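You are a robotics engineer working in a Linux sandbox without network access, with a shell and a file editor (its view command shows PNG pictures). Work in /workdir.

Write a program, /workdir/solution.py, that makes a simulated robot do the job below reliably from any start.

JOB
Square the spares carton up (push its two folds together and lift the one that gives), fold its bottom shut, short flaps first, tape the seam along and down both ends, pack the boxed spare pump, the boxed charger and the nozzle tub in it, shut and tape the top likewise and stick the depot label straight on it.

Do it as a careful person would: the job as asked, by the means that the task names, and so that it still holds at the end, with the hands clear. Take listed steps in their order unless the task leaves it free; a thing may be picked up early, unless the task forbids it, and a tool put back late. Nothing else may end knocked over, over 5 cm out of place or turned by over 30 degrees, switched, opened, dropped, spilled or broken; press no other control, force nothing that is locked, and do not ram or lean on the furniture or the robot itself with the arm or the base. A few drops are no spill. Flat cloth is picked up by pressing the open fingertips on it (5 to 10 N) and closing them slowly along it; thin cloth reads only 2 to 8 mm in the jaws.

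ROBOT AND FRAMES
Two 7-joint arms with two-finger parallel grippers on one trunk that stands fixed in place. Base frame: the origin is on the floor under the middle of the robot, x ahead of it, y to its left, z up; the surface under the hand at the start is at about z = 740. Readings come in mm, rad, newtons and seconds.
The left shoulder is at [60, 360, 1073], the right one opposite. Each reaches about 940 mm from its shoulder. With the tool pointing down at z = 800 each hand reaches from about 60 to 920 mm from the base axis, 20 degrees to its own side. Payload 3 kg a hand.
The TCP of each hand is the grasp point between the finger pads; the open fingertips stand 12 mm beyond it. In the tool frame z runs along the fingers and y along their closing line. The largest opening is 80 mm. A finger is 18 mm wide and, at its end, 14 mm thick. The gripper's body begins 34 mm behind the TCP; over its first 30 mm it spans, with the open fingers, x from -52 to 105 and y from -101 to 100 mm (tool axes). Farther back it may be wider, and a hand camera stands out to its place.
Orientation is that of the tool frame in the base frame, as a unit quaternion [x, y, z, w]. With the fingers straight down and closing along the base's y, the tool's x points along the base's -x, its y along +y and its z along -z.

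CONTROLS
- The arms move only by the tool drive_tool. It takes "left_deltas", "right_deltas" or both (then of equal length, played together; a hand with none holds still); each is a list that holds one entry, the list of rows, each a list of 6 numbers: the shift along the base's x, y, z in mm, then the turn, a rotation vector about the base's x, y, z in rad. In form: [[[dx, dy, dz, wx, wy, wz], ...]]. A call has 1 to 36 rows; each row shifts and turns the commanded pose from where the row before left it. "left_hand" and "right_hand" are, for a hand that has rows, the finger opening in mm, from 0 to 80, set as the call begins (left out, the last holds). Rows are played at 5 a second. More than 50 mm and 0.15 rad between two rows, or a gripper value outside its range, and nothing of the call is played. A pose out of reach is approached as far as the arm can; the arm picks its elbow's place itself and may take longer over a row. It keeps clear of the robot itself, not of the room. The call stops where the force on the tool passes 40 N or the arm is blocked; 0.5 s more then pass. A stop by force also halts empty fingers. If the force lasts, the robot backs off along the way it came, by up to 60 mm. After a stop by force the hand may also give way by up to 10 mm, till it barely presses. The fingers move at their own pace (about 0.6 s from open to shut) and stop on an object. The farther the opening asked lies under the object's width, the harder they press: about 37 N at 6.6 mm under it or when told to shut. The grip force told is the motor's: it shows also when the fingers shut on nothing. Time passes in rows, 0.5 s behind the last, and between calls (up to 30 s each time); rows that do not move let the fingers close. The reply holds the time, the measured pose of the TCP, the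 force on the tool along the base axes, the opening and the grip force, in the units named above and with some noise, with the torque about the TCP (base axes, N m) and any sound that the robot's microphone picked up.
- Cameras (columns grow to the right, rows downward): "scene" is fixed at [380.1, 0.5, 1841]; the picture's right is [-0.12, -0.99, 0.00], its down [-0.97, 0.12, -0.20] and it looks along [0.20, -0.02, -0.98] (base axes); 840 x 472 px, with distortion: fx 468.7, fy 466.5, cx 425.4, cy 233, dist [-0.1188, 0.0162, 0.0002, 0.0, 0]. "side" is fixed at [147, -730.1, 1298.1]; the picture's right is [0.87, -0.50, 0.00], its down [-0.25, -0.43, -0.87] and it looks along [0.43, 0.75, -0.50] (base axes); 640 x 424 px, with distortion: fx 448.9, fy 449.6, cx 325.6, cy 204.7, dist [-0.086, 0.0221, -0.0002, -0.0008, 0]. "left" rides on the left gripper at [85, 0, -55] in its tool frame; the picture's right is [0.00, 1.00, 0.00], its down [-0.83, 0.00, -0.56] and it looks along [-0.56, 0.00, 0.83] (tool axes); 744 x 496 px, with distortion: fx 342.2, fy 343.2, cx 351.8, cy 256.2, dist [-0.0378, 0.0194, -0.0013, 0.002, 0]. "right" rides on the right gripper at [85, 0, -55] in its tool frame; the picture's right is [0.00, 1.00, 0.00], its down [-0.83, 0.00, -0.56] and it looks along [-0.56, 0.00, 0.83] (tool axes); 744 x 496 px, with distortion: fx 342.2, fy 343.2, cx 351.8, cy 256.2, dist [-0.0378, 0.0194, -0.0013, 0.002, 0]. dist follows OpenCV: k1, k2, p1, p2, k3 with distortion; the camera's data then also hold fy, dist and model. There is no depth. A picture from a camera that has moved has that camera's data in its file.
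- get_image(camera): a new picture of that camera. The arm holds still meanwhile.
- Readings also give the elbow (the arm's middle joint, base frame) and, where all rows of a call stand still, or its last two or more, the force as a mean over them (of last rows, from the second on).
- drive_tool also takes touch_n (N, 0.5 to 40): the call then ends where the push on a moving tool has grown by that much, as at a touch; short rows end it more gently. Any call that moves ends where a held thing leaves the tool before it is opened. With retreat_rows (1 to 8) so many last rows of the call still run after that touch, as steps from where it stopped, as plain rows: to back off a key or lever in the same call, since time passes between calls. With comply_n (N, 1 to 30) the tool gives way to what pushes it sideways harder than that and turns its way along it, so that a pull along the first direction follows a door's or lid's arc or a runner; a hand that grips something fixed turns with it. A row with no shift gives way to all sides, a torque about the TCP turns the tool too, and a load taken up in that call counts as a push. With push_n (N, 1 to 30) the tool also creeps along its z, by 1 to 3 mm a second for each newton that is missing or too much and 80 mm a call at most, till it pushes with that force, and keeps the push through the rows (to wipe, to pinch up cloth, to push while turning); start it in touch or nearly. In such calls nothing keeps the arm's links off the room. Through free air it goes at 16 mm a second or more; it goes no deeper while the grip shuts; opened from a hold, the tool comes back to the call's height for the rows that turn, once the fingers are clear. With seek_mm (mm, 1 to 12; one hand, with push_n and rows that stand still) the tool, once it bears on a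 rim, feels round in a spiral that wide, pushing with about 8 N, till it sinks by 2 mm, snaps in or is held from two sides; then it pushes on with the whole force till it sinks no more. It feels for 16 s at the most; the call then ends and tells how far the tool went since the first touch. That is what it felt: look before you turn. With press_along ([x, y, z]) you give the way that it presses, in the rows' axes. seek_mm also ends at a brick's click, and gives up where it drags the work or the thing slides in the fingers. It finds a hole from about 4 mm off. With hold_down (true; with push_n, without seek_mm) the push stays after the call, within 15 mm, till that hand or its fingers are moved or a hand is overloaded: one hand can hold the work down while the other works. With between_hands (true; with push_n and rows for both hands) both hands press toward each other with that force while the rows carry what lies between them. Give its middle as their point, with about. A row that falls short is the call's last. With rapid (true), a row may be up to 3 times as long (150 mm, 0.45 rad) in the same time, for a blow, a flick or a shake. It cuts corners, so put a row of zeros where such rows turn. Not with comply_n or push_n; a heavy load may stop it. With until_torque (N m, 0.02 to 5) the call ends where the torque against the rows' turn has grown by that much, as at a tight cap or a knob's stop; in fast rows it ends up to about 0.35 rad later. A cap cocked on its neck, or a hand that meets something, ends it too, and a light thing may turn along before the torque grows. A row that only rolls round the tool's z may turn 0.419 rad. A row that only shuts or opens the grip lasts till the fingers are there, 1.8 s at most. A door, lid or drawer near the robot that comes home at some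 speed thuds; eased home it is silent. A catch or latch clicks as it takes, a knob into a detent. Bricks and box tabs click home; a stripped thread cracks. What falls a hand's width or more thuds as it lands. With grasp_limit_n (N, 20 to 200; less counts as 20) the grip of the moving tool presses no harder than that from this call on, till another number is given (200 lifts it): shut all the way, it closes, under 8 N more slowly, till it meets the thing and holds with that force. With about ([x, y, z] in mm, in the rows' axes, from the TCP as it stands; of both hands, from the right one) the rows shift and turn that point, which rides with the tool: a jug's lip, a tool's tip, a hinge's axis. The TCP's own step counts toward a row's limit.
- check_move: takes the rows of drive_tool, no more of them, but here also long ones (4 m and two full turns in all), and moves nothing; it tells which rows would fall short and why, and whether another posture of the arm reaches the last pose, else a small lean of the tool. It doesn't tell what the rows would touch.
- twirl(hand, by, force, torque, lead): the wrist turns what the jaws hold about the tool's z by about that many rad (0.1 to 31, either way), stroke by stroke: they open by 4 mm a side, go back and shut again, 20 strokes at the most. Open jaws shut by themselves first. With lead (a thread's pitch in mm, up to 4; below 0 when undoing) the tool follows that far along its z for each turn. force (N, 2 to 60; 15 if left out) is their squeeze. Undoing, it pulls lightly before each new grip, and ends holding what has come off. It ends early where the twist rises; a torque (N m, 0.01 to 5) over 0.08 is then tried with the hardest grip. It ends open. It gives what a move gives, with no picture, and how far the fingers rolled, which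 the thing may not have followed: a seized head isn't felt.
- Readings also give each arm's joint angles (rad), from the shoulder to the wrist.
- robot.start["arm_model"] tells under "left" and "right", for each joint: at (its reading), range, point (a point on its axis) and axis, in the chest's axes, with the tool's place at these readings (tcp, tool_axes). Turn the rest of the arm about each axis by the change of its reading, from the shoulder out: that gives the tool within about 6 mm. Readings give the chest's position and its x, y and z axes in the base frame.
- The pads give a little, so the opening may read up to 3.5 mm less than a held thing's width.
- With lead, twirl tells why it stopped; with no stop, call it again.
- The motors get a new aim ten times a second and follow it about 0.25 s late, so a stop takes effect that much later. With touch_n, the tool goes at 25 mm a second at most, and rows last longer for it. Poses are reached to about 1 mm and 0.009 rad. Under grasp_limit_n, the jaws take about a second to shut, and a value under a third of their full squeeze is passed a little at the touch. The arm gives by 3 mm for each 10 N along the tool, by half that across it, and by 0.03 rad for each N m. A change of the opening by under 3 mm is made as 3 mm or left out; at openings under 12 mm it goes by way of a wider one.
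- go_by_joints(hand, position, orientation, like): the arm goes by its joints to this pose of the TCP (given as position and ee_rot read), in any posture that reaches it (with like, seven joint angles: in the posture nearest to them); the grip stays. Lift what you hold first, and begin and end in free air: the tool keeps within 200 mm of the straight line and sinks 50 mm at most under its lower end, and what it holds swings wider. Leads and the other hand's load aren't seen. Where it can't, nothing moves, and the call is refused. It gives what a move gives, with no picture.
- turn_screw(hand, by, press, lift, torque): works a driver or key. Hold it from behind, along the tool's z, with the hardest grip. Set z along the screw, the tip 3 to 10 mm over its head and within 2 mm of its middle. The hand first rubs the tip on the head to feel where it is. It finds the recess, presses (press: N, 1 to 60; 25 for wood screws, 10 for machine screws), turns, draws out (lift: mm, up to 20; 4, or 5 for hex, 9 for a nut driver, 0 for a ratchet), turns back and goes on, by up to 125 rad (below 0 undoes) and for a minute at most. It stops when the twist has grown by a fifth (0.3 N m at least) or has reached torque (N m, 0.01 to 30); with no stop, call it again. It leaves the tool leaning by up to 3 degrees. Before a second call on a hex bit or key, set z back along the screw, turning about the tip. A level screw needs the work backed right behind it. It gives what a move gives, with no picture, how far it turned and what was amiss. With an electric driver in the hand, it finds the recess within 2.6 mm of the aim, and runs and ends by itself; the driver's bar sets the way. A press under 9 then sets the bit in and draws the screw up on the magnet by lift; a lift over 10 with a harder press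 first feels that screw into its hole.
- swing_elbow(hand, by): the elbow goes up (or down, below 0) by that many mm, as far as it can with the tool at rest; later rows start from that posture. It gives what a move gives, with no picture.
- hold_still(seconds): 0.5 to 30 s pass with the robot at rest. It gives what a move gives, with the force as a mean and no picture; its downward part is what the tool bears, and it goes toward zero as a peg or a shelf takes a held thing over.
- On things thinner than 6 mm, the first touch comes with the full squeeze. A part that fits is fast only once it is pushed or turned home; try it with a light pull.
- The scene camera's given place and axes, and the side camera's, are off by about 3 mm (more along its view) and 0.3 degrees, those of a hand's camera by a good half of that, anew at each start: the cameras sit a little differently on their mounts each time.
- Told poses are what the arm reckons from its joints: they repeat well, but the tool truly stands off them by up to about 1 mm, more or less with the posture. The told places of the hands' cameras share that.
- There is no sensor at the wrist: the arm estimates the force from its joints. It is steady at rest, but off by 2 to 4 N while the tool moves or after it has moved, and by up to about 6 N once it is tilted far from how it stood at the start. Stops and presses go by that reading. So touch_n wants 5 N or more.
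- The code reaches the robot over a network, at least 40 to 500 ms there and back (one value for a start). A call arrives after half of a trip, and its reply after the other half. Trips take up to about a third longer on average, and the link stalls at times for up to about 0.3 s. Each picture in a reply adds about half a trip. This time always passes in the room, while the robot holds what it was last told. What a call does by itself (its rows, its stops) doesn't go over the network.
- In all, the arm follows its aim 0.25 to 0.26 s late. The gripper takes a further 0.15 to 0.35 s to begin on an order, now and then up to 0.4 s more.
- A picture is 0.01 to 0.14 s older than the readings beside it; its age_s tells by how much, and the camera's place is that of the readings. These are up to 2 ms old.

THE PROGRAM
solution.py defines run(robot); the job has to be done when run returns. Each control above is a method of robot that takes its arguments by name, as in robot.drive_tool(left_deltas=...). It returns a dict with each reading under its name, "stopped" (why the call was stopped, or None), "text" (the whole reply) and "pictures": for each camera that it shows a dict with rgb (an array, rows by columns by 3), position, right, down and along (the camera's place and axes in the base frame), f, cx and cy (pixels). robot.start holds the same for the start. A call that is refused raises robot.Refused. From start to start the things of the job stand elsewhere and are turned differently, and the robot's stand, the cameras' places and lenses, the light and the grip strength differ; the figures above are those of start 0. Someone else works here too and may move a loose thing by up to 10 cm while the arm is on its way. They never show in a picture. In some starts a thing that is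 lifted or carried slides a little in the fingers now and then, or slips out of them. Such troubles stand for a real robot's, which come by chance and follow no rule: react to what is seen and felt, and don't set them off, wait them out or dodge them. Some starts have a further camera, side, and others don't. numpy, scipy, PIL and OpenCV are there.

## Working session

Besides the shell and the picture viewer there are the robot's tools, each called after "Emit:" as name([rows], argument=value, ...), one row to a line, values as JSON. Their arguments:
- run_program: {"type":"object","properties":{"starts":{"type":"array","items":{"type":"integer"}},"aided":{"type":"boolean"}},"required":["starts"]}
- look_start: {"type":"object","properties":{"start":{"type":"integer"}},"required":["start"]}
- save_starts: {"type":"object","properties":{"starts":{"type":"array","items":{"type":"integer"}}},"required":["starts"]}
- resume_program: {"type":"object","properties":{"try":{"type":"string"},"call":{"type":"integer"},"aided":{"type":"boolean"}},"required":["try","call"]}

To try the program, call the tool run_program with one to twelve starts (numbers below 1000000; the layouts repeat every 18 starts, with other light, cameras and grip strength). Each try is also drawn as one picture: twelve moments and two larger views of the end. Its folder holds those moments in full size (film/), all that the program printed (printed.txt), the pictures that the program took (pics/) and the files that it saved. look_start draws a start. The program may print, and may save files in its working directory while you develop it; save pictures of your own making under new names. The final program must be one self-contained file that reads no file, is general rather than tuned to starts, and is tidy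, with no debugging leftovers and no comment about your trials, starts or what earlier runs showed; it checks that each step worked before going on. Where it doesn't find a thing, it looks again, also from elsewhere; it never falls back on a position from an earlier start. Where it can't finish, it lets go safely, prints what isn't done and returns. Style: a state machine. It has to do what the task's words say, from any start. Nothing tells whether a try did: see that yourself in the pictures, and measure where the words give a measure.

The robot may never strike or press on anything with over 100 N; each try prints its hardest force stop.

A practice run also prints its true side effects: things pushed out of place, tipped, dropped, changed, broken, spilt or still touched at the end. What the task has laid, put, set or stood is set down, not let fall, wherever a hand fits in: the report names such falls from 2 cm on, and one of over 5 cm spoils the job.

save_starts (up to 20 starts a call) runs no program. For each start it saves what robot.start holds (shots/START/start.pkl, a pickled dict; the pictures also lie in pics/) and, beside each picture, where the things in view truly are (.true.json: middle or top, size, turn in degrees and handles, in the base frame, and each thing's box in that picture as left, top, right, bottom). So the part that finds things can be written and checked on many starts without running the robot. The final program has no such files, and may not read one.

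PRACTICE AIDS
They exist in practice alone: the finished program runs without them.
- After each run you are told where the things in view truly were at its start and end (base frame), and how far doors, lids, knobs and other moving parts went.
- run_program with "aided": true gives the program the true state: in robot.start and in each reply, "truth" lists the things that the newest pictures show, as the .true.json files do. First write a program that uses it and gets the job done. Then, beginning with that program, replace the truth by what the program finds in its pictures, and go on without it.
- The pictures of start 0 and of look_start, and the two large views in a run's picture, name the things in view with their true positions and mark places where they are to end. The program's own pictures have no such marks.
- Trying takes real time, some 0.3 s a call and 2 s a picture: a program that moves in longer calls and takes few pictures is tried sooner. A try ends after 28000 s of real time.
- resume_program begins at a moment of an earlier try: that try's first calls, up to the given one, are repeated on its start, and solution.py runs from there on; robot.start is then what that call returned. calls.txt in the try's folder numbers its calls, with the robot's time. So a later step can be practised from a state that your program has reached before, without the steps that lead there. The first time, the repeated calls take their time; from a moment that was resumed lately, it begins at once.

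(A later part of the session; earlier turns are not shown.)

View /workdir/tmp/m.png

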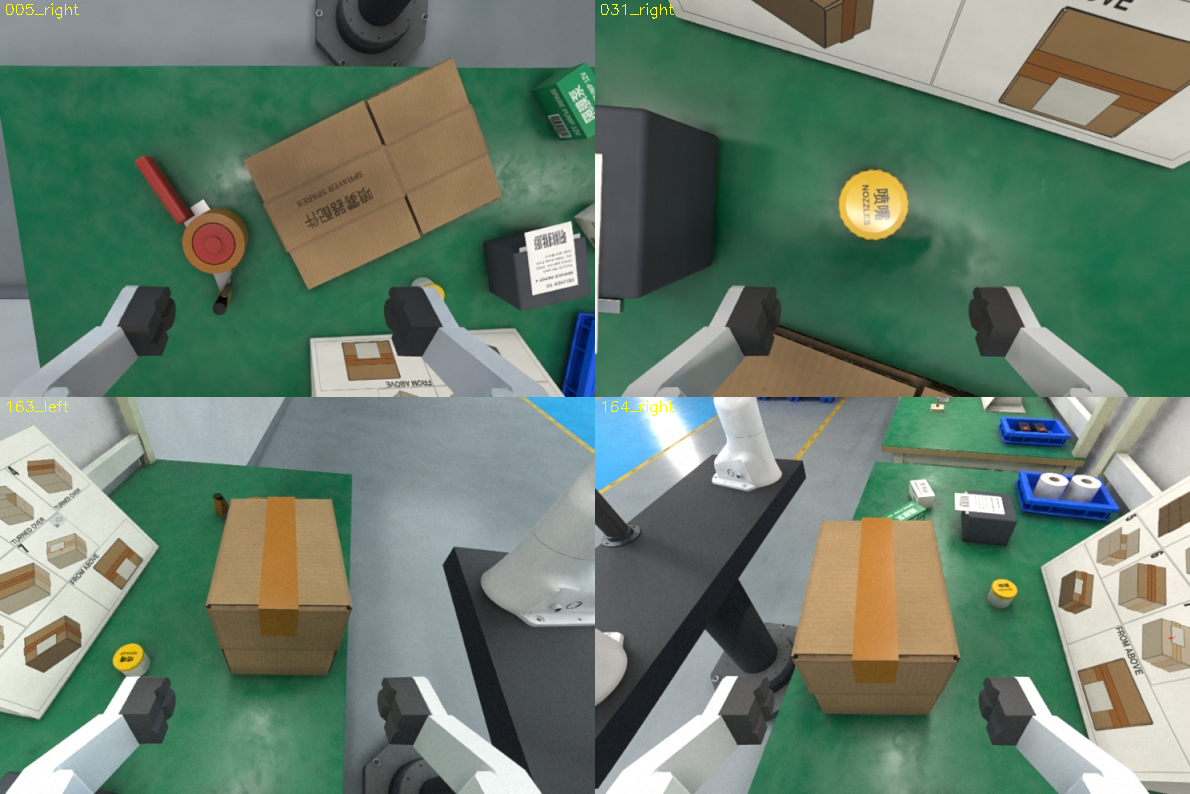

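```bash
cd /workdir && wc -l src/*.py && cat src/p1_geom.py && cat src/p3_arms.py
```

```text
  204 src/p1_geom.py
  246 src/p2_see.py
  108 src/p3_arms.py
  315 src/p4_plan.py
  556 src/p5_job.py
   95 src/tail.py
    7 src/x_a.py
  132 src/x_base.py
   13 src/x_tape.py
 1676 total
"""Square up, tape, pack, close and label the spares carton with two arms.

Lengths are in mm and angles in degrees; heights count from the table top.
A pose is a pair (position, rotation matrix) of a tool in the base frame.
"""
from dataclasses import dataclass, replace
from enum import Enum, auto
from itertools import product

import cv2
import numpy as np
from scipy.optimize import minimize
from scipy.spatial.transform import Rotation

# ---------------------------------------------------------------- geometry

TABLE = 740.0
AHEAD, LEFTWARD, UP = np.eye(3)
HANDS = ("left", "right")
SIDE = {"left": -1, "right": 1}


def vec(*values):
    return np.array(values, float)


def norm(v):
    return float(np.linalg.norm(v))


def unit(v):
    return np.asarray(v, float) / norm(v)


def cos(angle):
    return np.cos(np.radians(angle))


def sin(angle):
    return np.sin(np.radians(angle))


def wrap(angle, period=360):
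    return (angle + period / 2) % period - period / 2


def turn(axis, angle):
    return Rotation.from_rotvec(unit(axis) * np.radians(angle)).as_matrix()


def frame(z, x):
    """Tool axes with the fingers along z and the camera's side toward x."""
    z = unit(z)
    x = unit(x - z * (x @ z))
    return np.column_stack([x, np.cross(z, x), z])


def downward(yaw=0, pitch=0):
    """Fingers down, the camera behind the heading; a pitch over 0 lifts the camera."""
    return turn(UP, yaw) @ turn(LEFTWARD, pitch) @ frame(-UP, -AHEAD)


def pose_with(point, axes, tool_point):
    """The pose with these axes that brings a point of the tool to a point of the room."""
    return point - axes @ vec(*tool_point), axes


def shifted(pose, shift):
    return pose[0] + shift, pose[1]


def cuboid(xs, ys, zs):
    return np.array(list(product(xs, ys, zs)), float)


def drum(x, y, radius, zs):
    return np.array([(x + radius * cos(a), y + radius * sin(a), z)
                     for a in range(0, 360, 15) for z in zs])


@dataclass(frozen=True)
class Spot:
    """A place on the table with a heading u; v points to the left of u."""
    x: float
    y: float
    yaw: float = 0.0

    @property
    def u(self):
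        return vec(cos(self.yaw), sin(self.yaw), 0)

    @property
    def v(self):
        return vec(-sin(self.yaw), cos(self.yaw), 0)

    @property
    def axes(self):
        return np.column_stack([self.u, self.v, UP])

    def at(self, a=0.0, b=0.0, height=0.0):
        return vec(self.x, self.y, TABLE + height) + self.u * a + self.v * b

    def moved(self, a=0.0, b=0.0, yaw=0.0):
        return Spot(*self.at(a, b)[:2], self.yaw + yaw)

    def toward(self, other, share):
        return Spot(self.x + (other.x - self.x) * share, self.y + (other.y - self.y) * share,
                    self.yaw + (other.yaw - self.yaw) * share)

    def distance(self, other):
        return norm(self.at() - other.at())

    def to_room(self, points):
        return self.at() + points @ self.axes.T

    def to_own(self, points):
        return (points - self.at()) @ self.axes


# ---------------------------------------------------------------- the things

HALF_LENGTH, HALF_WIDTH, WALL, FLAP = 123.5, 88.5, 101.0, 85.0
BOXES = {"pump": (110, 52, 46), "charger": (92, 48, 38), "tub": (49, 49, 38),
         "label": (114, 76, 75)}
ITEMS = ("pump", "charger", "tub")

GUN_LEVEL = 29.0
GUN_HANDLE = cuboid((-153, -25), (-26, -5), (-14, 15))
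GUN_HUB = drum(35, 10, 37, (25,))
GUN_ROLL = drum(35, 10, 55, (-24, 24))
GUN_ROLLER = vec(141, -50.5, 0)
GUN_GRIP = vec(-44, -15.5, -3), downward(pitch=-17)


def lying_panels(spot, shear):
    """The four sides of the carton lying on the wall whose middle is the spot."""
    a, rise = 172 * cos(shear), 7 + 168 * sin(shear)
    half = 119.5 + 4 * sin(shear)
    folds = [(-half, 1), (half, 1), (half + a, rise), (a - half, rise)]
    return [spot.to_room(np.array([(a, b, z) for a, z in (folds[i - 1], folds[i])
                                   for b in (-135, 135)])) for i in range(4)]


def standing_panels(spot, rim, short=0.0, near=0.0, far=0.0, skew=0.0):
    """Body and upper flaps of the standing carton; a flap's angle is 0 open and 90 shut."""
    a, b = HALF_LENGTH, HALF_WIDTH
    parts = [cuboid((-a, a), (-b, b), (0, rim))]
    for s, long in ((-1, near), (1, far)):
        parts.append(np.array([(x, s * (b - r * sin(long)), rim + r * cos(long))
                               for x in (4 - a, a - 4) for r in (0, FLAP)]))
        parts.append(np.array([(s * (a - r * sin(short)), y, rim - 4 + r * cos(short))
                               for y in (6 - b, b - 6) for r in (0, FLAP)]))
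    shear = np.array([[1, 0, 0], [sin(skew), 1, 0], [0, 0, 1]])
    return [spot.to_room(part @ shear) for part in parts]


def gun_parts(spot):
    """The red parts of the tape gun as it lies on the table."""
    return [spot.to_room(part + UP * GUN_LEVEL) for part in (GUN_HANDLE, GUN_HUB)]


# ---------------------------------------------------------------- the robot's shape

SHOULDER = {"left": vec(60, 360, 1073), "right": vec(60, -360, 1073)}
UPPER_ARM, FOREARM, REACH = 327.0, 393.0, 708.0
HAND_BALLS = np.array(
    [(0, y, -51, 17) for y in range(-84, 85, 21)] + [(0, y, -76, 24) for y in range(-77, 78, 22)]
    + [(0, 0, z, 47) for z in (-130, -160, -195, -240)]
    + [(0, 70, -115, 25), (-38, 0, -58, 17), (-38, 0, -68, 17), (90, 0, -63, 21), (60, 0, -85, 12)],
    float)


def arm_joints(hand, pose):
    """Wrist and elbow of an arm at this pose, reckoned with the elbow up."""
    shoulder, z = SHOULDER[hand], pose[1][:, 2]
    wrist = flange = pose[0] - 207 * z
    for _ in range(3):
        span = min(norm(wrist - shoulder), UPPER_ARM + FOREARM - 1)
        along = unit(wrist - shoulder)
        foot = (UPPER_ARM ** 2 - FOREARM ** 2 + span ** 2) / (2 * span)
        lift = np.sqrt(max(UPPER_ARM ** 2 - foot ** 2, 0))
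        elbow = shoulder + along * foot + frame(along, UP)[:, 0] * lift
        wrist = flange + 88 * frame(z, (elbow + shoulder) / 2 - flange)[:, 0]
    return wrist, elbow


def spare_reach(hand, pose):
    return REACH - norm(arm_joints(hand, pose)[0] - SHOULDER[hand])


def arm_balls(hand, pose, opening):
    """Balls (x, y, z, radius) that fill the fingers, the hand and the forearm."""
    fingers = [(0, s * (opening / 2 + out), z, 9)
               for s in (-1, 1) for out, z in ((7, 3), (10, -12), (25, -28))]
    balls = np.vstack([HAND_BALLS, fingers])
    balls[:, :3] = pose[0] + balls[:, :3] @ pose[1].T
    wrist, elbow = arm_joints(hand, pose)
    back = unit(elbow - wrist)
    aside = unit(np.cross(wrist - pose[0], pose[1][:, 2]))
    forearm = [(*(wrist + aside * a + back * b), r) for a, b, r in (
        (0, 0, 50), (80, 0, 52), (90, 80, 30), (52, 180, 42), (0, 220, 60), (0, 300, 60))]
    return np.vstack([balls, forearm])


# ---------------------------------------------------------------- moving

class Trouble(Exception):
    """A step did not go as it should."""


class Arms:
    """Drives the hands to absolute poses and keeps the latest readings."""

    def __init__(self, robot):
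        self.robot = robot
        self.reply = robot.start
        self.heard = ""
        self.mount = {}
        self.aim = {}
        self.settle(*HANDS)

    def pose(self, hand):
        return (vec(*self.reply[hand + "_position"]),
                Rotation.from_quat(self.reply[hand + "_ee_rot"]).as_matrix())

    def force(self, hand):
        return vec(*self.reply[hand + "_contact_force"])

    def width(self, hand):
        return self.reply[hand + "_gripper_width"]

    def settle(self, *hands):
        """Take the measured poses for the commanded ones."""
        self.aim.update({hand: self.pose(hand) for hand in hands})

    def call(self, control, **arguments):
        try:
            self.reply = getattr(self.robot, control)(**arguments)
        except self.robot.Refused as refusal:
            raise Trouble(f"{control} was refused: {refusal}") from refusal
        self.heard += "".join(line for line in self.reply["text"].splitlines() if "heard" in line)
        if self.reply["stopped"]:
            self.settle(*HANDS)
            raise Trouble(self.reply["stopped"])

    def move(self, left=None, right=None, step=35, swing=0.08, **options):
        """Take the hands together to a pose, or through lists of poses."""
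        paths = {hand: path if isinstance(path, list) else [path]
                 for hand, path in zip(HANDS, (left, right)) if path is not None}
        rows = {hand: [] for hand in paths}
        for index in range(max(map(len, paths.values()))):
            legs = {}
            for hand, path in paths.items():
                start, self.aim[hand] = self.aim[hand], path[min(index, len(path) - 1)]
                legs[hand] = np.r_[self.aim[hand][0] - start[0],
                                   Rotation.from_matrix(self.aim[hand][1] @ start[1].T).as_rotvec()]
            count = 1 + int(max(max(norm(leg[:3]) / step, norm(leg[3:]) / swing)
                                for leg in legs.values()))
            for hand, leg in legs.items():
                rows[hand] += [(leg / count).tolist()] * count
        for first in range(0, max(map(len, rows.values())), 36):
            self.call("drive_tool", **options,
                      **{hand + "_deltas": [rows[hand][first:first + 36]] for hand in paths})
        for hand in paths:
            (place, axes), aim = self.pose(hand), self.aim[hand]
            if (norm(place - aim[0]) > 7 + 0.6 * norm(self.force(hand))
                    or Rotation.from_matrix(axes @ aim[1].T).magnitude() > 0.17):
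                self.settle(hand)
                raise Trouble(f"the {hand} hand fell short by {norm(place - aim[0]):.0f} mm")

    def move_both(self, pairs, **options):
        self.move(*map(list, zip(*pairs)), **options)

    def move_one(self, hand, path, opening=None, **options):
        if opening is not None:
            options[hand + "_hand"] = float(opening)
        self.move(**{hand: path}, **options)

    def grip(self, hand, opening, limit=200):
        """Set the fingers and give the opening that they come to."""
        self.move_one(hand, self.aim[hand], opening, grasp_limit_n=limit)
        self.pause()
        return self.width(hand)

    def pause(self):
        self.call("hold_still", seconds=0.5)

    def travel(self, hand, pose, posture):
        """Go by the joints, through free air, to a pose in the posture nearest to this one."""
        self.call("go_by_joints", hand=hand, position=pose[0].tolist(), like=list(posture),
                  orientation=Rotation.from_matrix(pose[1]).as_quat().tolist())
        self.aim[hand] = pose

    def look(self, hand):
        """A view from a hand's camera, with its own fingers and the other arm blanked out."""
        view = View(self.robot.get_image(camera=hand)["pictures"][hand])
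        place, axes = self.pose(hand)
        if hand not in self.mount:
            self.mount[hand] = mount_error(view, (place, axes), self.width(hand))
        view.place += axes @ self.mount[hand]
        for s in (-1, 1):
            tip, knee, root = (cuboid((-x, x), s * (self.width(hand) / 2 + vec(*ys)), (z,))
                               for x, ys, z in ((11, (-1, 16), 13), (11, (-1, 24), -12),
                                                (16, (8, 50), -40)))
            view.hide([place + np.vstack(part) @ axes.T for part in ((tip, knee), (knee, root))])
        other = HANDS[hand == "left"]
        cube = cuboid(*[(-1, 1)] * 3)
        view.hide([ball[:3] + ball[3] * cube
                   for ball in arm_balls(other, self.pose(other), self.width(other))])
        return view
```

```bash
cd /workdir && cat src/p2_see.py
```

```text
# ---------------------------------------------------------------- seeing

class View:
    """One undistorted picture with its camera and its colour classes."""

    def __init__(self, picture):
        self.lens = np.array([[picture["f"], 0, picture["cx"]],
                              [0, picture.get("fy", picture["f"]), picture["cy"]], [0, 0, 1]])
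        self.axes = np.array([picture[key] for key in ("right", "down", "along")], float)
        self.place = vec(*picture["position"])
        raw = np.ascontiguousarray(picture["rgb"], np.float32)
        dist = vec(*picture.get("dist", [0] * 5))
        self.rgb = cv2.GaussianBlur(cv2.undistort(raw, self.lens, dist), (0, 0), 0.7)
        inside = cv2.undistort(np.ones(raw.shape[:2], np.float32), self.lens, dist) > 0.99
        self.clear = cv2.erode(inside.astype(np.uint8), np.ones((5, 5), np.uint8))
        self.log = np.log(self.rgb + 4)
        red, green, blue = np.moveaxis(self.log, 2, 0)
        redness, yellowness = red - green, green - blue
        self.red = (redness > 0.45) & (yellowness < 0.3)
        self.yellow = (yellowness > 0.8) & (redness > -0.05) & (redness < 0.3)
        self.green = (redness < -0.2) & (yellowness > 0.03)
        self.brown = (redness > 0.02) & (yellowness > 0.13) & (red - blue > 0.22) & ~self.red
        self.tape = self.brown & (red - blue > 0.8) & (redness > 0.22)
        self.card = self.brown & ~self.yellow & ~self.tape
        self.grey = (abs(redness) < 0.2) & (abs(yellowness) < 0.14)

    def project(self, points):
        rays = (points - self.place) @ self.axes.T
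        rays[..., 2] = np.maximum(rays[..., 2], 5)
        return (rays / rays[..., 2:]) @ self.lens[:2].T

    def cover(self, solids):
        """The pixels that these convex solids, each given by its corners, cover."""
        mask = np.zeros(self.clear.shape, np.uint8)
        for corners in solids:
            if ((corners - self.place) @ self.axes[2]).max() > 5:
                hull = cv2.convexHull((self.project(corners) * 16).astype(np.int32))
                cv2.fillConvexPoly(mask, hull, 1, shift=4)
        return mask

    def hide(self, solids):
        self.clear &= 1 - self.cover(solids)

    def share(self, mask, solids):
        """The share of the solids' visible pixels that lie in the mask."""
        return cv2.mean(mask.astype(np.uint8), self.cover(solids) & self.clear)[0]

    def flatten(self, image, corner, row_step, column_step, shape):
        """Resample an image on a plane of the room."""
        plane = np.column_stack([column_step, row_step, corner - self.place])
        return cv2.warpPerspective(np.asarray(image, np.float32), self.lens @ self.axes @ plane,
                                   shape[::-1], flags=cv2.INTER_LINEAR | cv2.WARP_INVERSE_MAP)

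    def plan(self, image, spot, height, cells, grain):
        """An image as seen from above: rows run along the spot's u, columns along its v."""
        corner = spot.at(-cells * grain, -cells * grain, height)
        return self.flatten(image, corner, spot.u * grain, spot.v * grain, (2 * cells + 1,) * 2)

    def votes(self, mask):
        """1 in the mask, -1 outside it and 0 where the view is blocked."""
        return (mask * np.float32(2) - 1) * self.clear


def mount_error(view, pose, opening):
    """How far a hand's camera sits from its told place, in tool axes, by the pads' dark rims."""
    rim = [(9.2, z, 0.8, 0) for z in np.linspace(-3, 7, 12)]
    rim += [(7.2 - t, -6.9 - 0.96 * t, 0.55, -0.55) for t in np.linspace(0, 7, 12)]
    errors = cuboid(*[np.arange(-7, 7.1, 0.5)] * 3)
    light = cv2.GaussianBlur(view.log[:, :, 0], (0, 0), 2)

    def brightness(side):
        points = np.array([(9, s * (opening / 2 + y + side * dy), z + side * dz)
                           for y, z, dy, dz in rim for s in (-1, 1)])
        pixels = view.project(pose[0] + (points - errors[:, None]) @ pose[1].T)
        return cv2.remap(light, pixels.astype(np.float32), None, cv2.INTER_LINEAR).mean(axis=1)

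    contrast = brightness(1) - brightness(-1)
    return errors[contrast >= contrast.max() - 0.03].mean(axis=0)


def fit_outline(views, masks, model, guess, steps):
    """The numbers, sought from the guess, for which the model's outline best fills the masks."""
    votes = [view.votes(mask) for view, mask in zip(views, masks)]

    def misfit(numbers):
        solids = model(*numbers)
        covers = [view.cover(solids) for view in views]
        return -sum(cv2.mean(v, c)[0] * cv2.countNonZero(c) for v, c in zip(votes, covers))

    best = vec(*guess)
    for scale in (1, -0.4):
        simplex = np.vstack([best, best + np.diag(steps) * scale])
        best = minimize(misfit, best, method="Nelder-Mead", options=dict(
            initial_simplex=simplex, xatol=0.15, fatol=10, maxfev=80 * len(guess))).x
    return [float(number) for number in best]


def filled(views, masks, solids):
    """The share of the solids' visible pixels, over all views, that lie in the masks."""
    covers = [(view.cover(solids) & view.clear) > 0 for view in views]
    return sum(m[c].sum() for m, c in zip(masks, covers)) / (sum(c.sum() for c in covers) + 50)


def patch_mean(image, grain, length, width, a=0.0, b=0.0):
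    """For each cell of a plan, the mean over a rectangle that lies (a, b) away from it."""
    size = [2 * int(side / grain / 2) + 1 for side in (width, length)]
    shift = np.float32([[1, 0, -b / grain], [0, 1, -a / grain]])
    return cv2.warpAffine(cv2.blur(image, size), shift, image.shape[1::-1])


def best_spot(rate, middle, yaws, cells, grain):
    """The spot, and its score, where the plans made by rate(spot) peak."""
    found = []
    for yaw in yaws:
        spot = replace(middle, yaw=float(yaw))
        _, score, _, (column, row) = cv2.minMaxLoc(rate(spot))
        found.append((spot.moved((row - cells) * grain, (column - cells) * grain), score))
    return max(found, key=lambda entry: entry[1])


def find_blob(views, masks, height, patches, middle, span, yaws, grain):
    """Where some rectangles (length, width, a, b) collect the most votes."""
    cells = int(span / grain)
    votes = [view.votes(mask) for view, mask in zip(views, masks)]

    def rate(spot):
        plan = np.clip(sum(view.plan(v, spot, height, cells, grain)
                           for view, v in zip(views, votes)), -1, 1)
        return sum(patch_mean(plan, grain, *patch) for patch in patches) / len(patches)

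    return best_spot(rate, middle, yaws, cells, grain)


def find_table_edge(views):
    """The x of the table's near edge."""
    rows = sum(view.flatten(view.green, vec(200, -700, TABLE), 2 * AHEAD, 4 * LEFTWARD, (250, 260))
               for view in views).clip(0, 1).mean(axis=1)
    return 200.0 + 2 * int(np.argmax(rows > 0.25)) if rows.max() > 0.25 else None


def fit_lying(views, spot, shear):
    """Spot and shear angle of the lying carton, or None if it is not about there."""
    masks = [view.card for view in views]
    x, y, yaw, shear = fit_outline(
        views, masks, lambda x, y, yaw, shear: lying_panels(Spot(x, y, yaw), abs(shear)),
        (spot.x, spot.y, spot.yaw, shear), (8, 8, 2, 6))
    spot, shear = Spot(x, y, yaw), abs(shear)
    return (spot, shear) if filled(views, masks, lying_panels(spot, shear)) > 0.88 else None


def find_lying(views, middle):
    spot, score = find_blob(views, [view.card for view in views], 10, [(410, 270, 0, 0)],
                            middle, 600, range(-150, -29, 5), 5)
    return fit_lying(views, spot.moved(-85), 2) if score > 0.4 else None


def find_gun(views, middle, span):
    masks = [view.red for view in views]
    patches = [(120, 18, -89, -15.5), (52, 52, 35, 10)]
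    spot, score = find_blob(views, masks, 46, patches, middle, span + 160, range(-90, 91, 5), 3)
    if score < 0.4:
        return None
    spot = Spot(*fit_outline(views, masks, lambda *numbers: gun_parts(Spot(*numbers)),
                             (spot.x, spot.y, spot.yaw), (4, 4, 2)))
    return spot if filled(views, masks, gun_parts(spot)) > 0.7 else None


def find_tub(views, middle, span):
    masks = [view.yellow for view in views]
    width, _, height = BOXES["tub"]
    spot, score = find_blob(views, masks, height, [(40, 40, 0, 0)], middle, span + 60, [0], 2)
    if score < 0.2:
        return None

    def lid(x, y):
        return [Spot(x, y).to_room(drum(0, 0, width / 2, (height - 8, height)))]

    x, y = fit_outline(views, masks, lid, (spot.x, spot.y), (3, 3))
    return Spot(x, y) if filled(views, masks, lid(x, y)) > 0.55 else None


def find_printed(view, name, middle, span):
    """The printed top of the pump's or the charger's box, or the label: (spot, score)."""
    length, width, height = BOXES[name]
    light = view.log[:, :, 0]

    def outline(spot, cells, grain):
        plan = cv2.GaussianBlur(view.plan(view.log, spot, height, cells, grain), (0, 0), 1 / grain)
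        seen = view.plan(view.clear, spot, height, cells, grain)
        seen = (patch_mean(seen, grain, 8, 8) > 0.99)[:, :, None]
        along, across = (slope * seen / grain for slope in np.gradient(plan, axis=(0, 1)))
        sides = [patch_mean(along, grain, 0, width - 6, s * length / 2, 0) for s in (-1, 1)]
        sides += [patch_mean(across, grain, length - 6, 0, 0, s * width / 2) for s in (-1, 1)]
        steps = [np.linalg.norm(side, axis=2) for side in sides]
        return np.prod([step / (step + 0.04) for step in steps], axis=0) ** 0.25

    def printed(spot, cells, grain):
        plan = view.plan(light, spot, height, cells, grain)
        operation = cv2.MORPH_TOPHAT if name == "pump" else cv2.MORPH_BLACKHAT
        ink = np.minimum(cv2.morphologyEx(plan, operation, np.ones((5, 5), np.uint8)), 0.5)
        halves = [patch_mean(ink, grain, length * 0.35, width * 0.7, s * length * 0.18)
                  for s in (-1, 1)]
        ground = view.green if name == "pump" else view.grey & (light > 4.7)
        ground = view.plan(ground & view.clear, spot, height, cells, grain)
        margin = sum(patch_mean(ground, grain, 4, width - 6, s * (length / 2 - 4), 0)
                     + patch_mean(ground, grain, length - 6, 4, 0, s * (width / 2 - 4))
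                     for s in (-1, 1)) / 4
        return np.minimum(np.minimum(*halves) / 0.08, 1) * margin * outline(spot, cells, grain)

    cells = int(span + length) // 2
    spot, score = best_spot(lambda s: printed(s, cells, 2), middle, range(-90, 90, 4), cells, 2)
    window = np.zeros((281, 281), np.float32)
    window[132:149, 132:149] = 1
    spot, _ = best_spot(lambda s: outline(s, 140, 0.5) * window, spot,
                        spot.yaw + np.arange(-4, 4.1, 0.5), 140, 0.5)
    return spot, score


def find_thing(name, views, middle, span):
    """The spot of a named thing within a span of the middle, or None."""
    if name == "gun":
        return find_gun(views, middle, span)
    if name == "tub":
        return find_tub(views, middle, span)
    for view in views:
        spot, score = find_printed(view, name, middle, span)
        if score > {"pump": 0.52, "charger": 0.74, "label": 0.4}[name]:
            return spot
    return None


def fit_standing(views, spot, rim, flaps):
    """Spot and flap angles (short, near, far) of the standing carton, or None."""
    masks = [view.brown & ~view.yellow for view in views]

    def model(x, y, yaw, *angles):
        return standing_panels(Spot(x, y, yaw), rim, *np.clip(angles, -30, 90))

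    x, y, yaw = fit_outline(views, masks, lambda *place: model(*place, *flaps),
                            (spot.x, spot.y, spot.yaw), (10, 10, 3))
    numbers = fit_outline(views, masks, model, (x, y, yaw, *flaps), (2, 2, 1, -12, -12, -12))
    if filled(views, masks, model(*numbers)) < 0.75:
        return None
    return Spot(*numbers[:3]), np.clip(numbers[3:], -30, 90)
```

```bash
cd /workdir && cat src/p4_plan.py
```

```text
# ---------------------------------------------------------------- poses of the hands

POSTURE_DOWN = (0.1, 0.0, 0.0, 2.1, 0.0, 1.0, 0.1)
POSTURE_FLIPPED = (0.2, 0.6, 0.0, 1.2, 0.0, 0.8, -3.0)
POSTURE_AT_END = {"left": (-0.16, 0.2, 0.45, 2.24, 1.6, 1.1, 0.6),
                  "right": (-0.02, 0.2, -0.13, 2.3, 1.35, 1.45, 0.5)}
POSTURE_OVER_GUN = (-1.75, 0.6, 1.5, 2.05, -0.65, 0.9, 0.0)

TALL_RIM, LOW_RIM = FLAP + WALL, WALL + 1


def survey_pose(x, y, height=480):
    return pose_with(vec(x, y, TABLE + height), downward(pitch=25), (85, 0, -55))


def top_pose(hand, spot, a, height, lean=0, b=0, corner=0):
    """Fingertips down at a point, the camera outward; a lean over 0 tips the hand outward."""
    out = SIDE[hand] * spot.u
    return pose_with(spot.at(a, b, height), frame(-UP * cos(lean) - out * sin(lean), out),
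                     (corner, 0, 12))


def fold_poses(spot, gap, height, lift=0):
    """The hands at the two folds of the flat carton."""
    return (top_pose("left", spot, -121 - gap, height, corner=-9),
            top_pose("right", spot, 292 + gap, height + 1 + lift, lean=-12, corner=-9))


def backstop_pose(spot, shear, gap=0, height=2):
    """The left hand behind the left fold, giving room to the wall that rises there."""
    wall = -120 + (52 * cos(shear) - 3.5) / sin(shear)
    return top_pose("left", spot, min(-129, wall - 52) - gap, height)


def straddle_pose(spot, shear, out=0, up=0):
    """The right hand with its open fingers on both walls of the rising fold."""
    axes = frame(-UP * cos(15) - spot.u * sin(15), -spot.v)
    return pose_with(spot.at(117 + 170 * cos(shear) + out, 0, 170 * sin(shear) - 13.7 + up),
                     axes, (0, -40, 12))


def end_pose(hand, spot, out, height, b=0, lean=17):
    """Fingers pointing at the carton from this hand's end, the lower edge of their tips given."""
    s = SIDE[hand]
    return pose_with(spot.at(s * out, b, height),
                     frame(-s * spot.u * cos(lean) - UP * sin(lean), UP), (-9, 0, 12))


def clamp_poses(spot, height, roll, half, lean):
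    """Both hands' fingertips half a span from a point, rolled about the line between them."""
    side, edge = UP * cos(roll) + spot.v * sin(roll), 9 * np.sign(lean)
    return tuple(pose_with(spot.at(s * half, 0, height) + side * edge,
                           frame(-s * spot.u * cos(lean) - side * sin(lean), side), (edge, 0, 12))
                 for s in (-1, 1))


def sheared_clamp(spot, shear, gap, rise=0):
    """Both hands at the end walls of the lying carton."""
    slope = cos(shear) / sin(shear)
    return clamp_poses(spot.moved(131 * cos(shear) + 6.5 * slope, -4), 3 + 131 * sin(shear) + rise,
                       -45, 120 + 3.5 / sin(shear) + 25.5 * slope + gap, 14)


def stood_clamp(spot, gap, rise=0):
    """The same hold once the carton stands bottom up."""
    return clamp_poses(spot.moved(0, 45.5), 139.5 + rise, 45, HALF_LENGTH + gap, 14)


def turning_clamp(spot, height, roll, gap):
    return clamp_poses(spot, height, roll, HALF_LENGTH + gap, 14 * cos(roll))


def gun_grasp(spot):
    return spot.at(*GUN_GRIP[0]) + UP * GUN_LEVEL, spot.axes @ GUN_GRIP[1]


def gun_axes(spot, slant):
    """The gun on edge over the seam: level at a slant of 90 and nose down at 180."""
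    return np.column_stack([UP * cos(slant) + spot.u * sin(slant),
                            UP * sin(slant) - spot.u * cos(slant), -spot.v])


def taping_pose(spot, a, height, slant, grip=GUN_GRIP):
    """The right hand's pose that has the middle of the gun's roller at this point."""
    axes = gun_axes(spot, slant)
    return spot.at(a, 0, height) + axes @ (grip[0] - GUN_ROLLER), axes @ grip[1]


def gun_route(home, carton, rim):
    """From over the gun's place to the carton's right end, the way round that the wrist allows."""
    return [shifted(gun_grasp(home), UP * 150), shifted(gun_grasp(replace(home, yaw=60)), UP * 300),
            taping_pose(carton.moved(260, 0, -55), 0, rim + 110, 185),
            taping_pose(carton, 210, rim + 50, 185)]


def crossed_pose(spot, a, b, height):
    """The left hand reaching over the gun, turned so that its camera clears the roll."""
    return top_pose("left", spot.moved(a, b, 40), 0, height, lean=8, corner=9)


def pinch_pose(spot, a, height, dip, b=0):
    """Fingers dipping along the spot's heading, one above the other."""
    return spot.at(a, b, height), frame(spot.u * cos(dip) - UP * sin(dip), spot.v)


def label_pinch(spot, back=0, up=0):
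    """The left hand at the end of the label that stands out of the feeder."""
    length, _, height = BOXES["label"]
    return pinch_pose(spot, 6 - length / 2 - back, height + 9 + up, 40)


# ---------------------------------------------------------------- finding room

@dataclass(frozen=True)
class Block:
    """An upright block on the table, grown sideways by a radius."""
    spot: Spot
    half_length: float
    half_width: float
    height: float
    radius: float = 0.0

    def gap(self, balls):
        own = self.spot.to_own(balls[:, :3])
        beyond = abs(own[:, :2]) - (self.half_length, self.half_width)
        aside = (np.linalg.norm(np.maximum(beyond, 0), axis=1)
                 + np.minimum(beyond.max(axis=1), 0) - self.radius)
        above = own[:, 2] - self.height
        outside = np.hypot(np.maximum(aside, 0), np.maximum(above, 0))
        return float((outside + np.minimum(np.maximum(aside, above), 0) - balls[:, 3]).min())

    def foot(self):
        """Balls along the block's foot line."""
        ring = [(a, b) for t in np.linspace(-1, 1, 9) for s in (-1, 1) for a, b in ((t, s), (s, t))]
        return np.array([(*self.spot.at(a * self.half_length, b * self.half_width), self.radius)
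                         for a, b in ring])


def blocks_of(things, without=()):
    blocks = []
    for name, spot in things.items():
        if name in without:
            continue
        if name == "gun":
            blocks += [Block(spot.moved(-89, -15.5), 65, 11, 45),
                       Block(spot.moved(35, 10), 0, 0, 58, 55),
                       Block(spot.moved(105, -32, -27), 42, 0, 55, 16)]
        elif name == "board":
            blocks.append(Block(spot.moved(85), 50, 350, 110))
        elif name == "tub":
            blocks.append(Block(spot, 0, 0, BOXES[name][2], BOXES[name][0] / 2))
        else:
            length, width, height = BOXES[name]
            blocks.append(Block(spot, length / 2, width / 2, height))
        if name == "label":
            blocks.append(Block(spot.moved(26), 59, 60, 76))
    return blocks


def flat_block(spot):
    return Block(spot.moved(85), 206, 136, 14)


def standing_block(spot, height):
    return Block(spot, HALF_LENGTH, HALF_WIDTH, height)


def leeway(blocks, hand, pose, opening):
    """The lesser of an arm's gap to the blocks and its spare reach."""
    balls = arm_balls(hand, pose, opening)
    return min([block.gap(balls) for block in blocks] + [spare_reach(hand, pose)])


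def pair_leeways(blocks, pairs, opening):
    return [leeway(blocks, hand, pose, opening) for pair in pairs for hand, pose in zip(HANDS, pair)]


def crowding(gaps, wanted=15):
    """A cost that grows as gaps shrink under the wanted size."""
    return float((np.maximum(wanted - np.array(gaps), 0) ** 2).sum())


def feet_of(blocks):
    return np.vstack([block.foot() for block in blocks])


def spots_around(x, y, yaw, xs, ys):
    return [Spot(x + dx, y + dy, yaw) for dx in xs for dy in ys]


def work_x(edge):
    return max(edge + 112, 535)


def plan_flat(things, edge, start):
    """A path for the flat carton to a spot square to the robot, with room at both folds."""
    blocks = blocks_of(things)
    feet = feet_of(blocks)

    def flat_gap(spot):
        return replace(flat_block(spot), height=500).gap(feet)

    def goal_cost(spot):
        pairs = [fold_poses(spot, 12, 2), sheared_clamp(spot, 55, 20), sheared_clamp(spot, 90, 0),
                 (backstop_pose(spot, 90, 5), straddle_pose(spot, 10, 15, 6))]
        return (crowding(pair_leeways(blocks, pairs, 50) + [flat_gap(spot) - 10])
                + 0.3 * abs(spot.x - work_x(edge) - 10) + 0.1 * abs(spot.y + 110))

    goal = min(spots_around(edge, -110, -90, range(100, 201, 20), range(-140, 141, 10)), key=goal_cost)

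    def path(via):
        return [a.toward(b, k / 8) for a, b in ((start, via), (via, goal)) for k in range(1, 9)]

    def path_cost(via):
        return (crowding([flat_gap(spot) for spot in path(via)])
                + 0.1 * (start.distance(via) + via.distance(goal)))

    vias = [Spot(x, (start.y + goal.y) / 2 + dy, start.toward(goal, share).yaw)
            for x in np.arange(edge + 90, max(start.x, goal.x) + 1, 15)
            for dy in range(-60, 61, 15) for share in (0.5, 0.25, 0.75, 0, 1)]
    return path(min(vias, key=path_cost))


def wrist_play(spot, rim):
    """Degrees left to the right wrist's stop where the tape begins; a carton askew gives more."""
    return 4 + 0.63 * (spot.yaw + 90) - 0.075 * (spot.y + 130) - 0.13 * (TALL_RIM - rim)


def plan_standing(things, edge, rim, here=None):
    """Where the carton is to stand, with room for the next work on it; here, if that will do."""
    blocks = blocks_of(things)
    feet = feet_of(blocks)
    packing = rim == LOW_RIM and "tub" in things
    if packing:
        errands = [plan_grasp(name, things[name], blocks_of(things, ITEMS[:k + 1]))
                   for k, name in enumerate(ITEMS) if name in things]
    else:
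        errands = [Grasp("right", shifted(gun_grasp(things["gun"]), LEFTWARD * 70))]
        if rim == LOW_RIM:
            errands.append(Grasp("left", label_pinch(things["label"], 36)))
    busy = np.vstack([arm_balls(errand.hand, errand.pose, 76) for errand in errands])

    def cost(spot):
        pairs = [turning_clamp(spot, rim - 26, 0, gap) for gap in (-7, 18)]
        if rim == TALL_RIM:
            pairs = [hold for gap in (-7, 18) for hold in (
                stood_clamp(spot, gap), turning_clamp(spot, 111, -180, gap))]
        carton = standing_block(spot, TALL_RIM if packing else rim + 40)
        gaps = [carton.gap(feet) - 15, carton.gap(busy) - 10, carton.foot()[:, 0].min() - edge + 5]
        if not packing:
            pairs.append((crossed_pose(spot, 0, 20, rim + 163), taping_pose(spot, -140, rim - 58, 118)))
            gaps += [3 * wrist_play(spot, rim) - 18, -45 - spot.yaw]
        return (crowding(gaps + pair_leeways(blocks, pairs, 60))
                + 0.5 * abs(spot.x - work_x(edge)) + 0.2 * abs(spot.y + 170))

    best = min((spot for yaw in (-68, -80, -90) for spot in spots_around(
        edge, -170, yaw, range(110, 190, 15), range(-90, 91, 15))), key=cost)
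    return here if here and cost(here) < cost(best) + 80 else best


@dataclass(frozen=True)
class Grasp:
    """A way to take a thing: the hand's heading, and how far ahead of its middle it is held."""
    hand: str
    pose: tuple
    gap: float = 0.0
    yaw: float = 0.0
    along: float = 0.0


def plan_grasp(name, spot, blocks):
    """The best way to take an item from above, so that it can be lifted into the carton."""
    ways = []
    yaws, alongs, rolls = (((spot.yaw, spot.yaw + 180), (0, 8, 16, -6), (0, -12, 12))
                           if name != "tub" else (range(0, 360, 20), (0,), (0,)))
    for hand, yaw, along, roll in product(HANDS, yaws, alongs, rolls):
        easy = 60 * SIDE[hand]
        heading = replace(spot, yaw=wrap(yaw - easy) + easy)
        if abs(heading.yaw - easy) < 135:
            pose = (heading.at(along, 0, BOXES[name][2] - 6),
                    turn(heading.u, roll) @ downward(heading.yaw, 8))
            gap = min(leeway(blocks, hand, pose, 76), spare_reach(hand, shifted(pose, UP * 210)) + 10)
            cost = (crowding([gap], 20) + 0.05 * abs(heading.yaw) + 2 * abs(along) + 8 * abs(roll)
                    + 30 * (SIDE[hand] * (spot.y + 60) > 0))
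            ways.append((cost, Grasp(hand, pose, gap, heading.yaw, along)))
    return min(ways, key=lambda way: way[0])[1]


def plan_far_grasp(spot, blocks):
    """The best way to take the tub with the arm stretched out."""
    ways = []
    for hand, tilt, slew, roll, short in product(HANDS, (20, 32, 45), (0, -10, 10, -25, 25),
                                                 (0, -12, 12), (0, 6, 11)):
        out = turn(UP, slew) @ unit((spot.at() - SHOULDER[hand]) * (1, 1, 0))
        pose = (spot.at(height=28) - out * short,
                turn(out, roll) @ frame(out * sin(tilt) - UP * cos(tilt), out))
        gaps = [leeway(blocks, hand, pose, 72), spare_reach(hand, pose)]
        ways.append((crowding(gaps) + 0.2 * (tilt + abs(slew)) + 2 * abs(roll) + 2 * short,
                     Grasp(hand, pose)))
    return min(ways, key=lambda way: way[0])[1]


def plan_tub_spot(tub, blocks, avoid):
    """The free spot nearest to the tub from which it can be packed with ease."""
    spots = [Spot(tub.x + dx, tub.y + dy) for dx in range(-300, 1, 25) for dy in range(-400, 301, 25)]
    for spot in sorted(spots, key=tub.distance):
        way = np.array([(*tub.toward(spot, k / 10).at(height=40), 25) for k in range(2, 11)])
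        foot = np.array([(*spot.at(), 25)])
        if (min(block.gap(foot) for block in blocks + avoid) > 25
                and min(block.gap(way) for block in blocks) > 5
                and plan_grasp("tub", spot, blocks).gap > 20):
            return spot
    return None
```

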